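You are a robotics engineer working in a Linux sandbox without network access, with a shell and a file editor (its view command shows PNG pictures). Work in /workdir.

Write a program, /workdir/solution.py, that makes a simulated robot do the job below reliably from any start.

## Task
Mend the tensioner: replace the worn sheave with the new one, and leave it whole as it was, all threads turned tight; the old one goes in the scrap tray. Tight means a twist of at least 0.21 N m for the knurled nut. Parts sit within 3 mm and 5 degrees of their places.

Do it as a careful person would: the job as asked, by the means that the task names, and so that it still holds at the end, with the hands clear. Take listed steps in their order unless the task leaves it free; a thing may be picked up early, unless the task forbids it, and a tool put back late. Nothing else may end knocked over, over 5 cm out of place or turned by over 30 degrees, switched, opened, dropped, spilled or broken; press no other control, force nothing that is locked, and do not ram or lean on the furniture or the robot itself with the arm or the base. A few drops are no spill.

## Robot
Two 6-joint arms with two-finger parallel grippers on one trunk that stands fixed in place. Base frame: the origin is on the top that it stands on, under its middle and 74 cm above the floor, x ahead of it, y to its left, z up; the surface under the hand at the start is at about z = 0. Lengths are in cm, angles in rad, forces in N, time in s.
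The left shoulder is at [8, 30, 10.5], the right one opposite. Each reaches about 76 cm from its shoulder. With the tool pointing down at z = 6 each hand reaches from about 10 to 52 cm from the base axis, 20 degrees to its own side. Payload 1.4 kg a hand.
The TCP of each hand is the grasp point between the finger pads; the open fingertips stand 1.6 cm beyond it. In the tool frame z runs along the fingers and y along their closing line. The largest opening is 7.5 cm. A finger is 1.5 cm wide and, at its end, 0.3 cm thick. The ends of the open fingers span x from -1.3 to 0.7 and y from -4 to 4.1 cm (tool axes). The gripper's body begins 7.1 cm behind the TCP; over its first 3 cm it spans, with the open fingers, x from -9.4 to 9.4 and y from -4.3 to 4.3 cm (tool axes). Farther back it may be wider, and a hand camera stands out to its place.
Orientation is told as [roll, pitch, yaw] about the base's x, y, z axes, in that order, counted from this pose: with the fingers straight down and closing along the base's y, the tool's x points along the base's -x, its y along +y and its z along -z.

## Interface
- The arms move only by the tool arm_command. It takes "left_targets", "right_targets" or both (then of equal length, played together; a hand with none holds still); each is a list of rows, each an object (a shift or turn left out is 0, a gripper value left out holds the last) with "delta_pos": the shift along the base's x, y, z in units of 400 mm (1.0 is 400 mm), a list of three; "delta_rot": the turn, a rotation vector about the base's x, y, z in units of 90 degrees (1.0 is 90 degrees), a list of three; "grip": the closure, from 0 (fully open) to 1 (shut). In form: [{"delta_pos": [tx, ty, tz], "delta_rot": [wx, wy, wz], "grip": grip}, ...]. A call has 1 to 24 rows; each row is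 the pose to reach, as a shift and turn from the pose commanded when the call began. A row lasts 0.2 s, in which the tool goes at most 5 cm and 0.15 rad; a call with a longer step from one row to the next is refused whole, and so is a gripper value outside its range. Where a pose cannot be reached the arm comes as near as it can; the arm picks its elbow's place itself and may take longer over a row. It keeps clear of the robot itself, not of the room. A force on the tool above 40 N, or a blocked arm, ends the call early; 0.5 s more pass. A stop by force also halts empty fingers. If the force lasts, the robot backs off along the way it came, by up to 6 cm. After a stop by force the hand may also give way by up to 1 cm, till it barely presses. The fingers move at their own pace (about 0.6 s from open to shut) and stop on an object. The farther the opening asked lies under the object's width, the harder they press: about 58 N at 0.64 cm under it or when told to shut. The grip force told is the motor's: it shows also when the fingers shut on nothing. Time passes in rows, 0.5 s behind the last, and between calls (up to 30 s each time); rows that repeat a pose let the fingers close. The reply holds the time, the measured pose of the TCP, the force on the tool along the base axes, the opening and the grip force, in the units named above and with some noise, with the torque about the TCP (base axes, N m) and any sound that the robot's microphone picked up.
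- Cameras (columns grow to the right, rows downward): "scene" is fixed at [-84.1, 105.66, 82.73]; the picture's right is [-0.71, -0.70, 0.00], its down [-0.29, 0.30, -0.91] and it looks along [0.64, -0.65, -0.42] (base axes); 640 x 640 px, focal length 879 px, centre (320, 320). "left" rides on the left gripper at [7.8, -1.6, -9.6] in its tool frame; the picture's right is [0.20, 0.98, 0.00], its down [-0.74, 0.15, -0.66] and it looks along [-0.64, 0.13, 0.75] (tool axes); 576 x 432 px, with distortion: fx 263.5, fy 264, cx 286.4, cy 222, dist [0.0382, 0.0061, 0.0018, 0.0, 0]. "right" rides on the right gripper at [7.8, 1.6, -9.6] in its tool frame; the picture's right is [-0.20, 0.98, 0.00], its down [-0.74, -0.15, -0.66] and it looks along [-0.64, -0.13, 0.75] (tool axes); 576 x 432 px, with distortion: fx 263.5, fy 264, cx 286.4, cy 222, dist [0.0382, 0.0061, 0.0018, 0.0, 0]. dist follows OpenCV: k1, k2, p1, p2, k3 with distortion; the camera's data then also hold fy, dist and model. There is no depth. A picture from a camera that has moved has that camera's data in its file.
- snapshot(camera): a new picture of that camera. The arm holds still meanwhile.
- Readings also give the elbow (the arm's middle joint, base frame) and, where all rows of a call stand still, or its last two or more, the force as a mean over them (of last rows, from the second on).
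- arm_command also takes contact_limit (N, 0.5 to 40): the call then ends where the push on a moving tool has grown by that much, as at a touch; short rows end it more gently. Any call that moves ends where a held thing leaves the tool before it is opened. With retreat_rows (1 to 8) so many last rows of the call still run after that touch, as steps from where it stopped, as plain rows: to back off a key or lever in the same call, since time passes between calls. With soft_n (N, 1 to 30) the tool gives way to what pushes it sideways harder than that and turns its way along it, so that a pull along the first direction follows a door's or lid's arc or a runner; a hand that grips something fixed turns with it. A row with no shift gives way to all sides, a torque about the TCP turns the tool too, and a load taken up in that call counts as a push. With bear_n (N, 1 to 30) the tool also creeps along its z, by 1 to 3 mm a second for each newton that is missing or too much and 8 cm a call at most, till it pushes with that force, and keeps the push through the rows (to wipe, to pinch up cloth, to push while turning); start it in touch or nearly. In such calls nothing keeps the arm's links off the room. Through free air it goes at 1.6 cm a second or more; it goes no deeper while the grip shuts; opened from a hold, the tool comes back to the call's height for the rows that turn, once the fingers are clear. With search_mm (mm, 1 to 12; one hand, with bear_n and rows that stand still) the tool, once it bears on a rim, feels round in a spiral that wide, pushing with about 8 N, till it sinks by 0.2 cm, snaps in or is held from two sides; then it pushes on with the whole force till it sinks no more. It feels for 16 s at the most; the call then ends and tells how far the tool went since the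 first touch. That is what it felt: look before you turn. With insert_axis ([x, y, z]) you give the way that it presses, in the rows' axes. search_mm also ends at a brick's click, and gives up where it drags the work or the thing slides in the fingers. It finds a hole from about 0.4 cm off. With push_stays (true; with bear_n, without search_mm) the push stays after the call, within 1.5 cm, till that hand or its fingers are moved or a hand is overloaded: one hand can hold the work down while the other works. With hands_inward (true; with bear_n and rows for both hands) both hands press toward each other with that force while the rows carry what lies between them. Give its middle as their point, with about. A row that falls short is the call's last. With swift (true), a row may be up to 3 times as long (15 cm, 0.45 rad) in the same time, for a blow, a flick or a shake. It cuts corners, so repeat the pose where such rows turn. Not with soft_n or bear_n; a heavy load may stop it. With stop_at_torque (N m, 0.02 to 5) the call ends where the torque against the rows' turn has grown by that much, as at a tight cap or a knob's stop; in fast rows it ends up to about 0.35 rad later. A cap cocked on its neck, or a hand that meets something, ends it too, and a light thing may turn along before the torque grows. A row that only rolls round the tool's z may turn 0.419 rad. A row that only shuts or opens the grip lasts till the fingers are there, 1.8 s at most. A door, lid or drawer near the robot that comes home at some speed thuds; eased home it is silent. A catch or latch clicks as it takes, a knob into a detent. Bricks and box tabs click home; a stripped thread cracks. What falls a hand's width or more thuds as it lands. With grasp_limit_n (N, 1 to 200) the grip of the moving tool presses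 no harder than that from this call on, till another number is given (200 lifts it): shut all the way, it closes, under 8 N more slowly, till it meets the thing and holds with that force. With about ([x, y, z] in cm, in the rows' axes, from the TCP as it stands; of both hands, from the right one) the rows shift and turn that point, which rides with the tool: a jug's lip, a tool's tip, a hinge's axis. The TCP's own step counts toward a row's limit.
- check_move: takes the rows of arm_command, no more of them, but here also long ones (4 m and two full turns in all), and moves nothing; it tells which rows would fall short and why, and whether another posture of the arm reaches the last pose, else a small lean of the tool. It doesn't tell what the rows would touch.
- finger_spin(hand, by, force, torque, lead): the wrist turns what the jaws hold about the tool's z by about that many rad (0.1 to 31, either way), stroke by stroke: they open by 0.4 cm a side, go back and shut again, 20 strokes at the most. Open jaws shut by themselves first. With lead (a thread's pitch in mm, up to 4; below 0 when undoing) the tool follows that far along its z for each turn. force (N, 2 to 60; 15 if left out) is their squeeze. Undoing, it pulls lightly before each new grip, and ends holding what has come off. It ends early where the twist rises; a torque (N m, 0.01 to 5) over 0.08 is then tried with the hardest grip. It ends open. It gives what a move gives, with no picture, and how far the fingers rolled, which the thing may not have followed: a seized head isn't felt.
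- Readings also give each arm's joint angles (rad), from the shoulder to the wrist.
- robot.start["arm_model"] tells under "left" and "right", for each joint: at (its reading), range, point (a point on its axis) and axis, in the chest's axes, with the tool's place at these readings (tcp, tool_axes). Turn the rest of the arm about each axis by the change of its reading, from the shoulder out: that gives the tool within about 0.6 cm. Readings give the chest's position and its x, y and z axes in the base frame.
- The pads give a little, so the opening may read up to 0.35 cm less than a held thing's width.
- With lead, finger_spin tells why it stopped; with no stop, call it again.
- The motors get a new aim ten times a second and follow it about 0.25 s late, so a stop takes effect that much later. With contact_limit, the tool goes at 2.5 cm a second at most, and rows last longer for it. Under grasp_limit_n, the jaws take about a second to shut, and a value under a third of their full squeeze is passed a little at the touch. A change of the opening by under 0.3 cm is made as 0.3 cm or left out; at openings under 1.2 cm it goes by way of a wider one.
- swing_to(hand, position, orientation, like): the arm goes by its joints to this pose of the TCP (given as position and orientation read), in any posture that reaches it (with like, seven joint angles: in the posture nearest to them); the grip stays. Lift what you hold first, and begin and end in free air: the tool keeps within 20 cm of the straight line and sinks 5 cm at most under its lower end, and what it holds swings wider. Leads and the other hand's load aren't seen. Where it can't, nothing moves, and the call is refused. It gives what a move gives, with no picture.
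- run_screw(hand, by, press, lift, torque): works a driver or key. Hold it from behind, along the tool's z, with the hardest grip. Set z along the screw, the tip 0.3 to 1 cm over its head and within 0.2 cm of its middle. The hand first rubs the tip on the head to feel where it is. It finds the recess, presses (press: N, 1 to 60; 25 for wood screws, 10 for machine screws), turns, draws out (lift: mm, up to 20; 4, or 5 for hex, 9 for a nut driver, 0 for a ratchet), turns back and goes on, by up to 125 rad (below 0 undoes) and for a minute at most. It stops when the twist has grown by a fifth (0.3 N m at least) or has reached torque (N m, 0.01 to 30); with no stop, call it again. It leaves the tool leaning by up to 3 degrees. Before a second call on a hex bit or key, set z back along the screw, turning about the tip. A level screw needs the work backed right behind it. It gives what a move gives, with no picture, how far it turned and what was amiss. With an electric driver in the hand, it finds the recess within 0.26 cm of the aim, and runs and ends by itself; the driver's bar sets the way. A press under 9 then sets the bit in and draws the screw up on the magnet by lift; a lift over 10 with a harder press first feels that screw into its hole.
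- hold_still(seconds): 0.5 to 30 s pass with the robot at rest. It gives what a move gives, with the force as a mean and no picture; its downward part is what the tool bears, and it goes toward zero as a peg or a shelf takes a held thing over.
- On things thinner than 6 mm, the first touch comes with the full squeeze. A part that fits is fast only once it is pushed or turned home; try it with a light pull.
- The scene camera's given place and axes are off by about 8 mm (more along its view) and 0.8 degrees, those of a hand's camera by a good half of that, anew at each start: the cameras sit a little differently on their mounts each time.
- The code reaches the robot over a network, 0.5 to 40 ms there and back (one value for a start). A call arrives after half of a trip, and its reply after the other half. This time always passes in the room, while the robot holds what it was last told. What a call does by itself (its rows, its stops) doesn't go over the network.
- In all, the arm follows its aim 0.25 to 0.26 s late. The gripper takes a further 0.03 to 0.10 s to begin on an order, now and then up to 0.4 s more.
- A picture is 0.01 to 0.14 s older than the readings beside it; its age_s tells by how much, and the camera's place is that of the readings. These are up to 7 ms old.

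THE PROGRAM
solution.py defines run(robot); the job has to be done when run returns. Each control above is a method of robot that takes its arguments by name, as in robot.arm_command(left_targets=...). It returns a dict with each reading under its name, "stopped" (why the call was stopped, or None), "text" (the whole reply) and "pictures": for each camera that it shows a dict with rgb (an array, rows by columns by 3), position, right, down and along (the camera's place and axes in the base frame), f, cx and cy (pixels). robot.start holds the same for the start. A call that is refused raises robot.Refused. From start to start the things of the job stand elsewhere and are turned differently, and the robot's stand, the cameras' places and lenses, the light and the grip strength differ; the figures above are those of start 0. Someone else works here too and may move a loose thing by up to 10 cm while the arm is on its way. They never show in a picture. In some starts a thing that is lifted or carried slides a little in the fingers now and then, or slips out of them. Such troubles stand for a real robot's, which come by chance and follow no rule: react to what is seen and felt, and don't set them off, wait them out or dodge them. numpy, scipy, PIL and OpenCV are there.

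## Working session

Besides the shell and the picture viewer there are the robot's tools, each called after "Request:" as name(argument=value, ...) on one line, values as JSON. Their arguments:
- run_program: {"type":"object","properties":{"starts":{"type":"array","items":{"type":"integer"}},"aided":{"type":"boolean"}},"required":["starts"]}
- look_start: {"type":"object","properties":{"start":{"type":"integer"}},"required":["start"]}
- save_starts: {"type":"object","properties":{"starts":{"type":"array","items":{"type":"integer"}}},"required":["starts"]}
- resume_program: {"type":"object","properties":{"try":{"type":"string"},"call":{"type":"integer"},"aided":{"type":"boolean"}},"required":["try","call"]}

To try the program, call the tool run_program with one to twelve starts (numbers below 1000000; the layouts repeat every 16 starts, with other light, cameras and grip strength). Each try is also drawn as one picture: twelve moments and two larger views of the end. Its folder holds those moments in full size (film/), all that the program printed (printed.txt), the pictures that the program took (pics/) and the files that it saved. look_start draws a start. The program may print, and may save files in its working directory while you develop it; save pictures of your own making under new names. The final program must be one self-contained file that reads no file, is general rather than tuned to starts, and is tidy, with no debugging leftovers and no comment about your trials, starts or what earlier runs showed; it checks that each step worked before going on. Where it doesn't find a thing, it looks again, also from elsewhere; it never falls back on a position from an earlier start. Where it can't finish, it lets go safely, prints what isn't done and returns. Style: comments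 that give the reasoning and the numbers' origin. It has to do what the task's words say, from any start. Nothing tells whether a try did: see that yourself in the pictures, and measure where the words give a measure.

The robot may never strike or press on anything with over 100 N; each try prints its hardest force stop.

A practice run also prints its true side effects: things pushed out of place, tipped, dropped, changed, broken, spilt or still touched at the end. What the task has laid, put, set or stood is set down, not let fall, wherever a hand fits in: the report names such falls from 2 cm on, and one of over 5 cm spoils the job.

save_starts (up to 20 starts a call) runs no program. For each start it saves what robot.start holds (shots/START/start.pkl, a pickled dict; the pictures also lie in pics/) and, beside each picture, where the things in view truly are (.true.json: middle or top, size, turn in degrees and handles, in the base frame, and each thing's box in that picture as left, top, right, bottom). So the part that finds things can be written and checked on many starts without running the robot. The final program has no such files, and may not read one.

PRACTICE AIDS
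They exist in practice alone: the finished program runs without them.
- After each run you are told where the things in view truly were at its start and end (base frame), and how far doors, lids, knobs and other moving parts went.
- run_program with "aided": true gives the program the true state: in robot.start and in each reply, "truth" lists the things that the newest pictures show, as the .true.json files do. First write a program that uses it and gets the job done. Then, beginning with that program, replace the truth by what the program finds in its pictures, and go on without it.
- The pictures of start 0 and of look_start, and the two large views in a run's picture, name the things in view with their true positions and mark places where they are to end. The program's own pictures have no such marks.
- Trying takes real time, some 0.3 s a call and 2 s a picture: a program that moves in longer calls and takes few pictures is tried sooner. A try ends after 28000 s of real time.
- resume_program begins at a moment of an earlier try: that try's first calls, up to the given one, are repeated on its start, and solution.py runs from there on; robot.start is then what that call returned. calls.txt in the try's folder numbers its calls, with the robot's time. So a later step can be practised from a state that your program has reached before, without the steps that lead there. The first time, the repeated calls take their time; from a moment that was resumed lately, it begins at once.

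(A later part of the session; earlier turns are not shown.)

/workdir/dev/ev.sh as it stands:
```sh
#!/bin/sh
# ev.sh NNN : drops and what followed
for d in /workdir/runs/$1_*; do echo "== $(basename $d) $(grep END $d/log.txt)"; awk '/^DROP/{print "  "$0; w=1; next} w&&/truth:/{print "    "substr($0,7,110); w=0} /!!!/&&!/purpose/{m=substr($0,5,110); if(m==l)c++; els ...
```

Request:
run_program(starts=[40019,40020,40028,40029,40030,40032,40033,40036], aided=true)

```text
start 40019: the program ran to its end; ended at 1157 s after 763 calls; force stops 0; side effects: none; picture: runs/043_start40019/film.png
truly, at the start (base frame, cm): sheave middle [25.5, -4.5, 3.0], turned -90.0 degrees; sheave middle [25.5, -15.5, 3.0], turned -90.0 degrees; sheave middle [25.5, -4.5, 6.3], turned -90.0 degrees; sheave middle [14.2, 18.3, 1.2], turned -4.0 degrees; tie bar middle [25.5, -10.0, 9.0], turned -90.0 degrees; knurled nut middle [25.5, -4.5, 10.2], turned -90.0 degrees; knurled nut middle [25.5, -15.5, 10.2], turned -90.0 degrees; worn sheave middle [25.5, -15.5, 6.3], turned -90.0 degrees; scrap top [37.9, -32.0, 0.4], turned -93.0 degrees; scrap tray middle [37.9, -32.0, 1.6], turned -93.0 degrees; sheave grease tin middle [63.0, 35.0, 3.8], turned -131.0 degrees; tensioner leaflet middle [59.6, -7.3, 13.3], turned -90.0 degrees; repair clipboard middle [58.0, -58.0, 0.6], turned -99.0 degrees
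truly, at the end (base frame, cm): sheave middle [25.5, -4.5, 3.0], turned -90.0 degrees; sheave middle [25.5, -15.5, 3.0], turned -90.0 degrees; shaft spacer middle [25.5, -15.5, 4.7], turned -90.0 degrees; sheave middle [25.5, -4.5, 6.3], turned -90.0 degrees; shaft spacer middle [25.5, -4.5, 8.0], turned -90.0 degrees; sheave middle [25.5, -15.5, 6.3], turned -49.0 degrees; shaft spacer middle [25.5, -15.5, 8.0], turned -89.0 degrees; tie bar middle [25.4, -10.0, 9.0], turned -90.0 degrees; knurled nut middle [25.5, -4.5, 10.2], turned -174.0 degrees; knurled nut middle [25.5, -15.5, 10.2], turned 164.0 degrees; worn sheave middle [38.5, -32.0, 1.6], turned -129.0 degrees; scrap top [37.9, -32.0, 0.4], turned -93.0 degrees; scrap tray middle [37.9, -32.0, 1.6], turned -93.0 degrees; repair clipboard middle [58.0, -58.0, 0.6], turned -99.0 degrees
done 2

start 40020: the program ran to its end; ended at 972 s after 515 calls; force stops 0; side effects: sb worn was dropped, not set down; picture: runs/043_start40020/film.png
truly, at the start (base frame, cm): sheave middle [25.5, 0.5, 3.0], turned -90.0 degrees; sheave middle [25.5, -10.5, 3.0], turned -90.0 degrees; sheave middle [25.5, 0.5, 6.3], turned -90.0 degrees; shaft spacer middle [25.5, 0.5, 8.0], turned -90.0 degrees; sheave middle [9.0, 14.1, 1.2], turned -131.0 degrees; shaft spacer middle [25.5, -10.5, 8.0], turned -90.0 degrees; tie bar middle [25.5, -5.0, 9.0], turned -90.0 degrees; knurled nut middle [25.5, 0.5, 10.2], turned -90.0 degrees; knurled nut middle [25.5, -10.5, 10.2], turned -90.0 degrees; worn sheave middle [25.5, -10.5, 6.3], turned -90.0 degrees; scrap tray middle [25.1, -28.5, 1.6], turned -88.0 degrees; tensioner leaflet middle [49.1, 8.7, 13.3], turned -86.0 degrees; repair clipboard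 middle [58.0, -53.0, 0.6], turned -99.0 degrees; sheave grease tin middle [63.0, 40.0, 3.8], turned -131.0 degrees
truly, at the end (base frame, cm): sheave middle [25.5, 0.5, 3.0], turned -90.0 degrees; sheave middle [25.5, -10.5, 3.0], turned -90.0 degrees; sheave middle [25.5, 0.5, 6.3], turned -90.0 degrees; shaft spacer middle [25.5, 0.5, 8.0], turned -90.0 degrees; sheave middle [25.5, -10.5, 6.3], turned -133.0 degrees; tie bar middle [22.2, -43.7, 0.5], turned -161.0 degrees; knurled nut middle [25.1, 11.9, 0.7], turned -159.0 degrees; knurled nut middle [13.6, -13.5, 0.7], turned 83.0 degrees; worn sheave middle [25.8, -26.9, 1.6], turned 111.0 degrees; scrap tray middle [25.1, -28.7, 1.6], turned -88.0 degrees; tensioner leaflet middle [49.1, 8.7, 13.3], turned -86.0 degrees; repair clipboard middle [58.0, -53.0, 0.6], turned -99.0 degrees
given up it did not work to put the right upper spacer on the tensioner 4

start 40028: the program ran to its end; ended at 1501 s after 888 calls; force stops 0; side effects: none; picture: runs/043_start40028/film.png
truly, at the start (base frame, cm): sheave middle [30.5, -4.5, 3.0], turned -90.0 degrees; sheave middle [30.5, -15.5, 3.0], turned -90.0 degrees; sheave middle [30.5, -4.5, 6.3], turned -90.0 degrees; shaft spacer middle [30.5, -4.5, 8.0], turned -90.0 degrees; sheave middle [30.3, 13.3, 1.2], turned -125.0 degrees; tie bar middle [30.5, -10.0, 9.0], turned -90.0 degrees; knurled nut middle [30.5, -4.5, 10.2], turned -90.0 degrees; knurled nut middle [30.5, -15.5, 10.2], turned -90.0 degrees; worn sheave middle [30.5, -15.5, 6.3], turned -90.0 degrees; scrap top [27.9, -33.2, 0.4], turned -114.0 degrees; scrap tray middle [27.9, -33.2, 1.6], turned -114.0 degrees; sheave grease tin middle [68.0, 35.0, 3.8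], turned -131.0 degrees; tensioner leaflet middle [52.9, -1.1, 13.3], turned -83.0 degrees; repair clipboard middle [63.0, -58.0, 0.6], turned -99.0 degrees
truly, at the end (base frame, cm): sheave middle [30.5, -4.5, 3.0], turned -90.0 degrees; sheave middle [30.5, -15.5, 3.0], turned -90.0 degrees; sheave middle [30.5, -4.5, 6.3], turned -90.0 degrees; shaft spacer middle [30.5, -4.5, 8.0], turned -90.0 degrees; sheave middle [30.5, -15.5, 6.3], turned -134.0 degrees; tie bar middle [30.5, -10.1, 9.0], turned -90.0 degrees; knurled nut middle [30.5, -4.5, 10.2], turned 71.0 degrees; knurled nut middle [30.5, -15.5, 10.2], turned 158.0 degrees; worn sheave middle [27.9, -33.1, 1.6], turned -128.0 degrees; scrap top [27.9, -33.2, 0.4], turned -114.0 degrees; scrap tray middle [27.9, -33.2, 1.6], turned -114.0 degrees; sheave grease tin middle [68.0, 35.0, 3.8], turned -131.0 degrees
done 3

start 40029: the program ran to its end; ended at 1666 s after 1029 calls; force stops 0; side effects: none; picture: runs/043_start40029/film.png
truly, at the start (base frame, cm): sheave middle [30.5, 15.5, 3.0], turned -90.0 degrees; sheave middle [30.5, 4.5, 3.0], turned -90.0 degrees; sheave middle [30.5, 15.5, 6.3], turned -90.0 degrees; sheave middle [25.9, 34.1, 1.2], turned 127.0 degrees; tie bar middle [30.5, 10.0, 9.0], turned -90.0 degrees; knurled nut middle [30.5, 15.5, 10.2], turned -90.0 degrees; knurled nut middle [30.5, 4.5, 10.2], turned -90.0 degrees; worn sheave middle [30.5, 4.5, 6.3], turned -90.0 degrees; scrap top [36.6, -11.0, 0.4], turned -76.0 degrees; scrap tray middle [36.6, -11.0, 1.6], turned -76.0 degrees; repair clipboard middle [63.0, -38.0, 0.6], turned -99.0 degrees; tensioner leaflet middle [59.8, 8.1, 13.3], turned -85.0 degrees; sheave grease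 tin middle [68.0, 55.0, 3.8], turned -131.0 degrees
truly, at the end (base frame, cm): sheave middle [30.5, 15.5, 3.0], turned -90.0 degrees; sheave middle [30.5, 4.5, 3.0], turned -90.0 degrees; sheave middle [30.5, 15.5, 6.3], turned -90.0 degrees; shaft spacer middle [30.5, 15.5, 8.0], turned -90.0 degrees; sheave middle [30.5, 4.5, 6.3], turned 70.0 degrees; shaft spacer middle [30.5, 4.5, 8.0], turned -99.0 degrees; tie bar middle [30.4, 9.9, 9.0], turned -90.0 degrees; knurled nut middle [30.5, 15.5, 10.2], turned -130.0 degrees; knurled nut middle [30.5, 4.5, 10.2], turned 53.0 degrees; worn sheave middle [36.7, -11.1, 1.6], turned -120.0 degrees; scrap top [36.6, -11.0, 0.4], turned -76.0 degrees; scrap tray middle [36.6, -11.0, 1.6], turned -76.0 degrees; repair clipboard middle [63.0, -38.0, 0.6], turned -99.0 degrees
done 4

start 40030: the program ran to its end; ended at 420 s after 262 calls; force stops 0; side effects: none; picture: runs/043_start40030/film.png
truly, at the start (base frame, cm): sheave middle [30.5, 15.5, 3.0], turned -90.0 degrees; sheave middle [30.5, 4.5, 3.0], turned -90.0 degrees; sheave middle [30.5, 15.5, 6.3], turned -90.0 degrees; shaft spacer middle [30.5, 15.5, 8.0], turned -90.0 degrees; sheave middle [21.3, 35.4, 1.2], turned -24.0 degrees; shaft spacer middle [30.5, 4.5, 8.0], turned -90.0 degrees; tie bar middle [30.5, 10.0, 9.0], turned -90.0 degrees; knurled nut middle [30.5, 15.5, 10.2], turned -90.0 degrees; knurled nut middle [30.5, 4.5, 10.2], turned -90.0 degrees; worn sheave middle [30.5, 4.5, 6.3], turned -90.0 degrees; scrap top [30.4, -18.9, 0.4], turned -84.0 degrees; scrap tray middle [30.4, -18.9, 1.6], turned -84.0 degrees; tensioner leaflet middle [56.0, 20.1, 13.3], turned -83.0 degrees; repair clipboard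 middle [63.0, -38.0, 0.6], turned -99.0 degrees
truly, at the end (base frame, cm): sheave middle [30.5, 15.5, 3.0], turned -90.0 degrees; sheave middle [30.5, 4.5, 3.0], turned -90.0 degrees; sheave middle [30.5, 15.5, 6.3], turned -90.0 degrees; shaft spacer middle [30.5, 15.5, 8.0], turned -90.0 degrees; sheave middle [21.3, 35.4, 1.2], turned -24.0 degrees; shaft spacer middle [30.5, 4.5, 8.0], turned -90.0 degrees; tie bar middle [27.4, 13.9, 7.0], turned -72.0 degrees; knurled nut middle [30.4, 27.8, 0.7], turned -118.0 degrees; knurled nut middle [18.0, 10.0, 0.7], turned -174.0 degrees; worn sheave middle [30.5, 4.5, 6.3], turned -90.0 degrees; scrap top [30.4, -18.9, 0.4], turned -84.0 degrees; tensioner leaflet middle [56.0, 20.1, 13.3], turned -83.0 degrees; scrap tray middle [30.4, -18.9, 1.6], turned -84.0 degrees

start 40032: the program ran to its end; ended at 1446 s after 878 calls; force stops 0; side effects: none; picture: runs/043_start40032/film.png
truly, at the start (base frame, cm): sheave middle [25.5, 10.5, 3.0], turned -90.0 degrees; sheave middle [25.5, -0.5, 3.0], turned -90.0 degrees; sheave middle [25.5, 10.5, 6.3], turned -90.0 degrees; sheave middle [23.2, 32.9, 1.2], turned 83.0 degrees; tie bar middle [25.5, 5.0, 9.0], turned -90.0 degrees; knurled nut middle [25.5, 10.5, 10.2], turned -90.0 degrees; knurled nut middle [25.5, -0.5, 10.2], turned -90.0 degrees; worn sheave middle [25.5, -0.5, 6.3], turned -90.0 degrees; scrap top [21.2, -21.8, 0.4], turned -73.0 degrees; scrap tray middle [21.2, -21.8, 1.6], turned -73.0 degrees; repair clipboard middle [58.0, -43.0, 0.6], turned -99.0 degrees; tensioner leaflet middle [53.3, 1.0, 13.3], turned -78.0 degrees
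truly, at the end (base frame, cm): sheave middle [25.5, 10.5, 3.0], turned -90.0 degrees; sheave middle [25.5, -0.5, 3.0], turned -90.0 degrees; sheave middle [25.5, 10.5, 6.3], turned -90.0 degrees; shaft spacer middle [25.5, 10.5, 8.0], turned -91.0 degrees; sheave middle [25.5, -0.5, 6.3], turned -51.0 degrees; shaft spacer middle [25.5, -0.5, 8.0], turned -93.0 degrees; tie bar middle [25.5, 4.9, 9.0], turned -90.0 degrees; knurled nut middle [25.5, 10.5, 10.2], turned -40.0 degrees; knurled nut middle [25.5, -0.5, 10.2], turned -15.0 degrees; worn sheave middle [21.0, -21.6, 1.6], turned -58.0 degrees; scrap top [21.2, -21.8, 0.4], turned -73.0 degrees; scrap tray middle [21.2, -21.8, 1.6], turned -73.0 degrees; repair clipboard middle [58.0, -43.0, 0.6], turned -99.0 degrees
done 4

start 40033: the program ran to its end; ended at 1689 s after 813 calls; force stops 0; side effects: none; picture: runs/043_start40033/film.png
truly, at the start (base frame, cm): sheave middle [30.5, 0.5, 3.0], turned -90.0 degrees; sheave middle [30.5, -10.5, 3.0], turned -90.0 degrees; sheave middle [30.5, 0.5, 6.3], turned -90.0 degrees; shaft spacer middle [30.5, 0.5, 8.0], turned -90.0 degrees; sheave middle [31.9, 20.1, 1.2], turned 78.0 degrees; tie bar middle [30.5, -5.0, 9.0], turned -90.0 degrees; knurled nut middle [30.5, 0.5, 10.2], turned -90.0 degrees; knurled nut middle [30.5, -10.5, 10.2], turned -90.0 degrees; worn sheave middle [30.5, -10.5, 6.3], turned -90.0 degrees; scrap top [23.9, -25.7, 0.4], turned -91.0 degrees; scrap tray middle [23.9, -25.7, 1.6], turned -91.0 degrees; tensioner leaflet middle [56.4, -6.4, 13.3], turned -74.0 degrees; sheave grease tin middle [68.0, 40.0, 3.8], turned -131.0 degrees; repair clipboard middle [63.0, -53.0, 0.6], turned -99.0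 degrees
truly, at the end (base frame, cm): sheave middle [30.5, 0.5, 3.0], turned -90.0 degrees; sheave middle [30.5, -10.5, 3.0], turned -90.0 degrees; sheave middle [30.5, 0.5, 6.3], turned -90.0 degrees; shaft spacer middle [30.5, 0.5, 8.0], turned -90.0 degrees; sheave middle [30.5, -10.5, 6.3], turned 41.0 degrees; shaft spacer middle [28.2, -30.9, 1.6], turned 131.0 degrees; tie bar middle [18.4, 4.5, 0.5], turned -82.0 degrees; knurled nut middle [18.1, -9.4, 0.7], turned -146.0 degrees; worn sheave middle [23.2, -25.3, 1.6], turned -66.0 degrees; scrap top [23.3, -27.1, 0.4], turned -92.0 degrees; scrap tray middle [23.3, -27.1, 1.6], turned -92.0 degrees; repair clipboard middle [63.0, -53.0, 0.6], turned -99.0 degrees
given up it did not work to put the right upper spacer on the tensioner 4

start 40036: the program ran to its end; ended at 2105 s after 900 calls; force stops 0; side effects: none; picture: runs/043_start40036/film.png
truly, at the start (base frame, cm): sheave middle [25.5, 0.5, 3.0], turned -90.0 degrees; sheave middle [25.5, -10.5, 3.0], turned -90.0 degrees; sheave middle [25.5, 0.5, 6.3], turned -90.0 degrees; shaft spacer middle [25.5, 0.5, 8.0], turned -90.0 degrees; sheave middle [9.0, 14.1, 1.2], turned -131.0 degrees; shaft spacer middle [25.5, -10.5, 8.0], turned -90.0 degrees; tie bar middle [25.5, -5.0, 9.0], turned -90.0 degrees; knurled nut middle [25.5, 0.5, 10.2], turned -90.0 degrees; knurled nut middle [25.5, -10.5, 10.2], turned -90.0 degrees; worn sheave middle [25.5, -10.5, 6.3], turned -90.0 degrees; scrap tray middle [25.1, -28.5, 1.6], turned -88.0 degrees; tensioner leaflet middle [49.1, 8.7, 13.3], turned -86.0 degrees; repair clipboard middle [58.0, -53.0, 0.6], turned -99.0 degrees; sheave grease tin middle [63.0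, 40.0, 3.8], turned -131.0 degrees
truly, at the end (base frame, cm): sheave middle [25.5, 0.5, 3.0], turned -90.0 degrees; sheave middle [25.5, -10.5, 3.0], turned -90.0 degrees; sheave middle [25.5, 0.5, 6.3], turned -91.0 degrees; shaft spacer middle [25.5, 0.5, 8.0], turned -91.0 degrees; sheave middle [25.5, -10.5, 6.3], turned -133.0 degrees; shaft spacer middle [25.5, -10.5, 8.0], turned -79.0 degrees; tie bar middle [25.4, -5.0, 9.0], turned -90.0 degrees; knurled nut middle [25.5, 0.5, 10.2], turned 164.0 degrees; knurled nut middle [-8.2, -7.5, 0.7], turned -133.0 degrees; worn sheave middle [25.3, -28.5, 1.6], turned -130.0 degrees; scrap top [25.1, -28.5, 0.4], turned -88.0 degrees; scrap tray middle [25.1, -28.5, 1.6], turned -88.0 degrees; tensioner leaflet middle [49.1, 8.7, 13.3], turned -86.0 degrees; repair clipboard middle [58.0, -53.0, 0.6], turned -99.0 degrees
given up it did not work to put the right nut on the tensioner 4
```

```bash
cd /workdir; ls; ls src dev; sh dev/ev.sh 043 2>&1 | head -120
```

```text
dev
pics
runs
shots
solution.py
src
start0
dev:
after.sh
base.py
bias.py
cal1.pkl
cal1.py
cal2.pkl
cal2.py
cal3.pkl
cal3.py
cal4.py
ctx.sh
dbg.py
dist.py
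drops.py
ed.py
ends.py
err1.py
err2.py
ev.sh
ev1.py
ev2.py
ev3.py
ev4.py
exp4.py
exp5.py
explore1.py
explore2.py
explore3.py
final.py
kin.py
last.sh
main.py
mk.sh
mkx.sh
mont.py
off.py
paint.py
pairs.py
redo.py
respot.py
rough.py
solution_v6.py
src_old
src_v2
src_v3
src_v4
src_v5
src_v6
src_v7
sum.sh
tightcheck.py
tri.py
vis0.py
zoom.py

src:
0_doc.txt
a_geometry.py
b_vision.py
c_shapes.py
d_arm.py
e_bench.py
f_job.py
== 043_start40019 END real 1173 cpu 178
    Trying again: the right arm stopped: stopped in row 7 (right hand): the held thing left the tool; the commande
  DROP tie bar [ 21.98 -48.14  12.41] 3
    truth: tie bar [20.5, -47.7, 0.5] y131.0 t0
  DROP right nut [ 26.38 -37.04  12.02] 23
    truth: knurled nut [25.3, -36.5, 0.7] y139.0 t0
== 043_start40020 END real 1184 cpu 287
  DROP right nut [ 15.23 -13.45  12.34] 10
    truth: knurled nut [21.1, -5.7, 1.9] y60.0 t180
           turned to 98.0
           turned to 28.256675349844787
  DROP worn sheave [ 25.53 -14.3   12.9 ] 11
    truth: worn sheave [25.8, -26.9, 1.6] y111.0 t180; scrap tray [25.1, -28.7, 1.6] y-88.0 t0
    The worn sheave has fallen into the tray and is left as it lies.
  DROP new sheave [11.25  8.34 11.98] 6
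    truth: sheave [11.9, 8.8, 1.2] y-143.0 t0
  DROP right upper spacer [18.62 -7.44 12.41] 15
    truth: shaft spacer [5.3, -3.0, 0.5] y-6.0 t180
    Trying again: no hand can get at the right upper spacer.
      x15
    Given up it did not work to put the right upper spacer on the tensioner
== 043_start40028 END real 1661 cpu 363
  DROP left nut [21.62 -3.16 12.21] 17
    truth: knurled nut [12.0, 5.8, 0.7] y145.0 t180
    Trying again: the left arm stopped: out of reach.
           turned to 98.02862599969588
           turned to 19.30163337707871
    Trying again: the right upper spacer is not where it was.
  DROP right upper spacer [ 12.96 -13.14  12.44] 11
    truth: shaft spacer [11.9, -11.0, 0.5] y108.0 t180
  DROP tie bar [ 22.88 -45.23  12.64] 5
    truth: tie bar [21.3, -43.5, 0.5] y168.0 t0
== 043_start40029 END real 1785 cpu 404
  DROP right nut [30.18  4.7  12.03] 21
    truth: knurled nut [20.5, 12.1, 0.7] y90.0 t0
  DROP left nut [25.55 10.03 12.09] 26
    truth: knurled nut [24.9, 9.7, 1.9] y30.0 t0
    Trying again: the left arm stopped: stopped in row 8 (left hand): the held thing left the tool; the commanded 
    Trying again: the left arm stopped: stopped in row 10 (left hand): the held thing left the tool; the commanded
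  DROP tie bar [30.25 33.99 12.16] 5
    truth: tie bar [28.6, 32.7, 0.5] y-16.0 t180
  DROP left nut [20.39  6.29 12.32] 11
    truth: knurled nut [9.5, 4.0, 0.7] y-147.0 t180
    Trying again: the left arm stopped: out of reach.
           turned to 98.52973643245656
    Trying again: the left arm stopped: stopped in row 9 (left hand): the held thing left the tool; the commanded 
== 043_start40030 
  DROP tie bar [30.2  13.61 12.17] 4
    truth: sheave [30.5, 15.5, 6.3] y-90.0 t1; shaft spacer [30.5, 15.5, 8.0] y-90.0 t1; tie bar [27.4, 13.9, 7.0]
    Traceback (most recent call last):
== 043_start40032 END real 1501 cpu 295
  DROP right nut [23.5  -2.78 12.07] 9
    truth: shaft spacer [25.5, -0.5, 8.0] y-90.0 t1; knurled nut [23.0, -2.5, 7.5] y-66.0 t37; worn sheave [25.5, 
           drag [-3.46 -2.    0.  ] [-1.32 -1.35  2.95] [-0.44  0.47 -0.77] -104.44132836650623
    Trying again: the right nut is not where it was.
           drag [-3.46 -2.    0.  ] [-1.58 -0.81  3.22] [ 0.02  0.5  -0.87] 30.692894905619045
           drag [-2.04  3.44  0.  ] [ 2.53 -2.14  3.13] [ 0.26  0.43 -0.87] 3.6630686720473826
  DROP new sheave [24.24 22.83 12.46] 5
    truth: sheave [23.4, 23.1, 2.0] y46.0 t11; knurled nut [27.4, 22.0, 0.8] y-132.0 t10
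  DROP tie bar [24.48 34.63 12.81] 4
    truth: tie bar [24.8, 35.5, 0.5] y-53.0 t0
  DROP left nut [27.11 15.01 12.36] 13
    truth: knurled nut [23.1, 20.4, 1.4] y-16.0 t90
           turned to 60.11490533533773
== 043_start40033 END real 1946 cpu 672
  DROP left nut [26.45 10.23 12.28] 18
    truth: knurled nut [18.3, 7.1, 0.7] y82.0 t180
    Trying again: the left nut is not where it was.
      x2
    Trying again: the left arm stopped: out of reach.
           turned to 98.98245762422785
  DROP tie bar [25.73 -1.7  11.82] 2
    truth: tie bar [12.4, -3.7, 0.5] y-79.0 t180; knurled nut [18.1, -9.4, 0.7] y-146.0 t0
  DROP right upper spacer [ 30.99 -14.1   12.56] 13
    truth: shaft spacer [30.2, -17.5, 1.1] y121.0 t147; scrap tray [24.0, -26.0, 1.6] y-93.0 t0
    Trying again: the right upper spacer is not where it was.
      x3
    Trying again: the fingers missed the right upper spacer.
    Trying again: the right upper spacer is not where it was.
           drag [4. 0. 0.] [2.77 2.7  1.54] [ 0.12  0.07 -0.99] -3.4118703964061745
           drag [4. 0. 0.] [1.17 2.94 2.33] [ 0.14 -0.   -0.99] -33.672235939987644
           drag [4. 0. 0.] [1.19 2.84 2.41] [ 0.12 -0.07 -0.99] -63.97293695769295
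           drag [4. 0. 0.] [1.13 2.92 2.38] [ 0.14 -0.01 -0.99] -33.0639397826094
           drag [4. 0. 0.] [1.05 2.88 2.51] [ 0.14 -0.01 -0.99] -33.08897972496763
           drag [4. 0. 0.] [1.05 2.9  2.44] [ 0.14  0.03 -0.99] -17.940257828443684
      x4
    Trying again: something blocks the hand.
  DROP right upper spacer [ 29.08 -29.54  12.2 ] 9
    truth: shaft spacer [28.2, -30.9, 1.6] y131.0 t90; scrap tray [23.3, -27.1, 1.6] y-92.0 t0
    Trying again: the right upper spacer is not where it was.
           drag [4.   0.08 0.  ] [2.71 1.39 0.31] [ 0.11  0.49 -0.87] 63.03327617608836
      x3
    Trying again: the fingers missed the right upper spacer.
    Trying again: the right upper spacer is not where it was.
           drag [4.   0.06 0.  ] [ 2.76 -1.22 -0.16] [ 0.09  0.49 -0.87] 63.12610719149152
           drag [-3.46 -2.    0.  ] [-0.13  1.22 -2.57] [ 0.24 -0.01 -0.97] -2.3277442492849736
      x10
    Trying again: the hand does not get to its place.
    Given up it did not work to put the right upper spacer on the tensioner
== 043_start40036 END real 2343 cpu 921
    Trying again: the right arm stopped: stopped in row 5 (right hand): the held thing left the tool; the commande
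    Trying again: the right arm stopped: stopped in row 4 (right hand): the held thing left the tool; the commande
           drag [-2.    3.46  0.  ] [-0.2   0.1   2.57] [ 0.07  0.12 -0.99] 0.0
  DROP right upper spacer [14.14 -6.1  12.44] 12
    truth: shaft spacer [13.8, -6.6, 0.5] y-56.0 t180
  DROP new sheave [11.25  8.2  11.84] 1
    truth: shaft spacer [25.5, -10.5, 4.7] y-90.0 t0; sheave [11.8, 8.9, 1.2] y-142.0 t0
  DROP right nut [ 19.2  -12.9   12.36] 22
    truth: knurled nut [-8.2, -7.5, 0.7] y-133.0 t180
    Trying again: the right nut is not where it was.
           drag [-1.37  3.76 -0.  ] [ 0.79 -2.83 -0.03] [-0.04  0.17 -0.98] -89.93545154088731
           drag [-0. -4.  0.] [0.55 1.6  4.09] [ 0.48  0.12 -0.87] -6.019893049616695
           drag [-1.71  3.62 -0.  ] [ 0.42 -2.7  -1.1 ] [ 0.58 -0.34 -0.74] -41.15321260558424
           drag [ 3.12 -2.51  0.  ] [-3.12  0.66  3.81] [ 0.45 -0.49 -0.74] -69.40823419850686
           drag [-2.09 -3.41 -0.  ] [-2.38 -1.32  3.12] [ 0.14  0.03 -0.99] -3.4967660748111467
      x15
    Given up it did not work to put the right nut on the tensioner
```

```bash
cd /workdir; ls runs | tail -12; tail -60 runs/043_start40030/log.txt; tail -40 runs/043_start40030/printed.txt
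```

```text
042_start40023
042_start40024
042_start40026
042_start40027
043_start40019
043_start40020
043_start40028
043_start40029
043_start40030
043_start40032
043_start40033
043_start40036
  spot tie bar [ 8.81 55.44  9.05] -> [ 8.96 55.55  9.67] yaw 109 tilt 19 19/21
  spot tie bar [ 9.06 55.31  9.05] -> [ 9.17 55.48  9.35] yaw 109 tilt 8 18/21
  spot tie bar [ 9.19 55.56  9.05] -> [ 9.21 55.59  9.36] yaw 109 tilt 12 21/21
  spot tie bar [ 8.6  55.37  9.24] -> [ 8.75 55.43 10.21] yaw 98 tilt 56 18/28
  spot tie bar [ 9.4  55.63  9.24] -> [ 9.5  55.68  9.1 ] yaw 109 tilt 60 14/27
  spot tie bar [ 7.5 61.5  9. ] -> [ 7.17 61.37  9.22] yaw 109 tilt 2 18/20
  spot tie bar [ 7.31 61.42  9.05] -> [ 6.96 61.31  9.15] yaw 108 tilt 16 18/24
  spot tie bar [ 7.58 61.31  9.05] -> [ 7.22 61.16  9.03] yaw 109 tilt 8 18/20
  spot tie bar [ 7.69 61.58  9.05] -> [ 7.37 61.45  8.98] yaw 114 tilt 30 17/20
  spot tie bar [ 7.42 61.69  9.05] -> [ 7.13 61.49  9.23] yaw 109 tilt 2 18/20
  spot tie bar [29.5  6.5  9. ] -> [29.22  7.05  7.77] yaw 109 tilt 36 87/122
  spot tie bar [29.31  6.42  9.05] -> [29.46  6.4   9.01] yaw 107 tilt 26 99/191
!!! Traceback (most recent call last):
  File "solution.py", line 1728, in run
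    try: exp(Spy(robot))
         ~~~^^^^^^^^^^^^
  File "solution.py", line 1722, in exp
    try: job.mend(); _say('done',st['n'])
         ~~~~~~~~^^
  File "solution.py", line 1666, in mend
    self.steps(steps)
    ~~~~~~~~~~^^^^^^^
  File "solution.py", line 1672, in steps
    self.persist(self.carry, *steps.pop(0))
    ~~~~~~~~~~~~^^^^^^^^^^^^^^^^^^^^^^^^^^^
  File "solution.py", line 1706, in brought
    persist(step,thing,place)
    ~~~~~~~^^^^^^^^^^^^^^^^^^
  File "solution.py", line 1641, in persist
    if step(*args):
       ~~~~^^^^^^^
  File "solution.py", line 1622, in carry
    self.take(thing, *way)
    ~~~~~~~~~^^^^^^^^^^^^^
  File "solution.py", line 1337, in take
    self.settle(arm, lambda: thing.pose @ grip, 0.15, thing)
    ~~~~~~~~~~~^^^^^^^^^^^^^^^^^^^^^^^^^^^^^^^^^^^^^^^^^^^^^
  File "solution.py", line 1152, in settle
    self.watch(arm, *free)
    ~~~~~~~~~~^^^^^^^^^^^^
  File "solution.py", line 1161, in watch
    self.bench.look(arm, *free)
    ~~~~~~~~~~~~~~~^^^^^^^^^^^^
  File "solution.py", line 980, in look
    self.spot(arm, t, b if t.seen else None)
    ~~~~~~~~~^^^^^^^^^^^^^^^^^^^^^^^^^^^^^^^
  File "solution.py", line 1060, in spot
    other = self.fit_alone(arm, thing, place @ tumble, 2 * thing.loose)
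  File "solution.py", line 993, in fit_alone
    fit(arm.view, arm.pose, np.eye(6) * 1e-8, arm.mount, [body] + others + arm.hand_bodies(), WIDE[1:])
    ~~~^^^^^^^^^^^^^^^^^^^^^^^^^^^^^^^^^^^^^^^^^^^^^^^^^^^^^^^^^^^^^^^^^^^^^^^^^^^^^^^^^^^^^^^^^^^^^^^^
  File "solution.py", line 444, in fit
    edges = Edges(view, [b.in_camera(tool, mount) for b in bodies], wanted)
  File "solution.py", line 367, in __init__
    o = solid.outline(inv(T)[:3, 3], pitch / focal)
  File "solution.py", line 300, in outline
    return np.concatenate(rows)
           ~~~~~~~~~~~~~~^^^^^^
ValueError: need at least one array to concatenate
```

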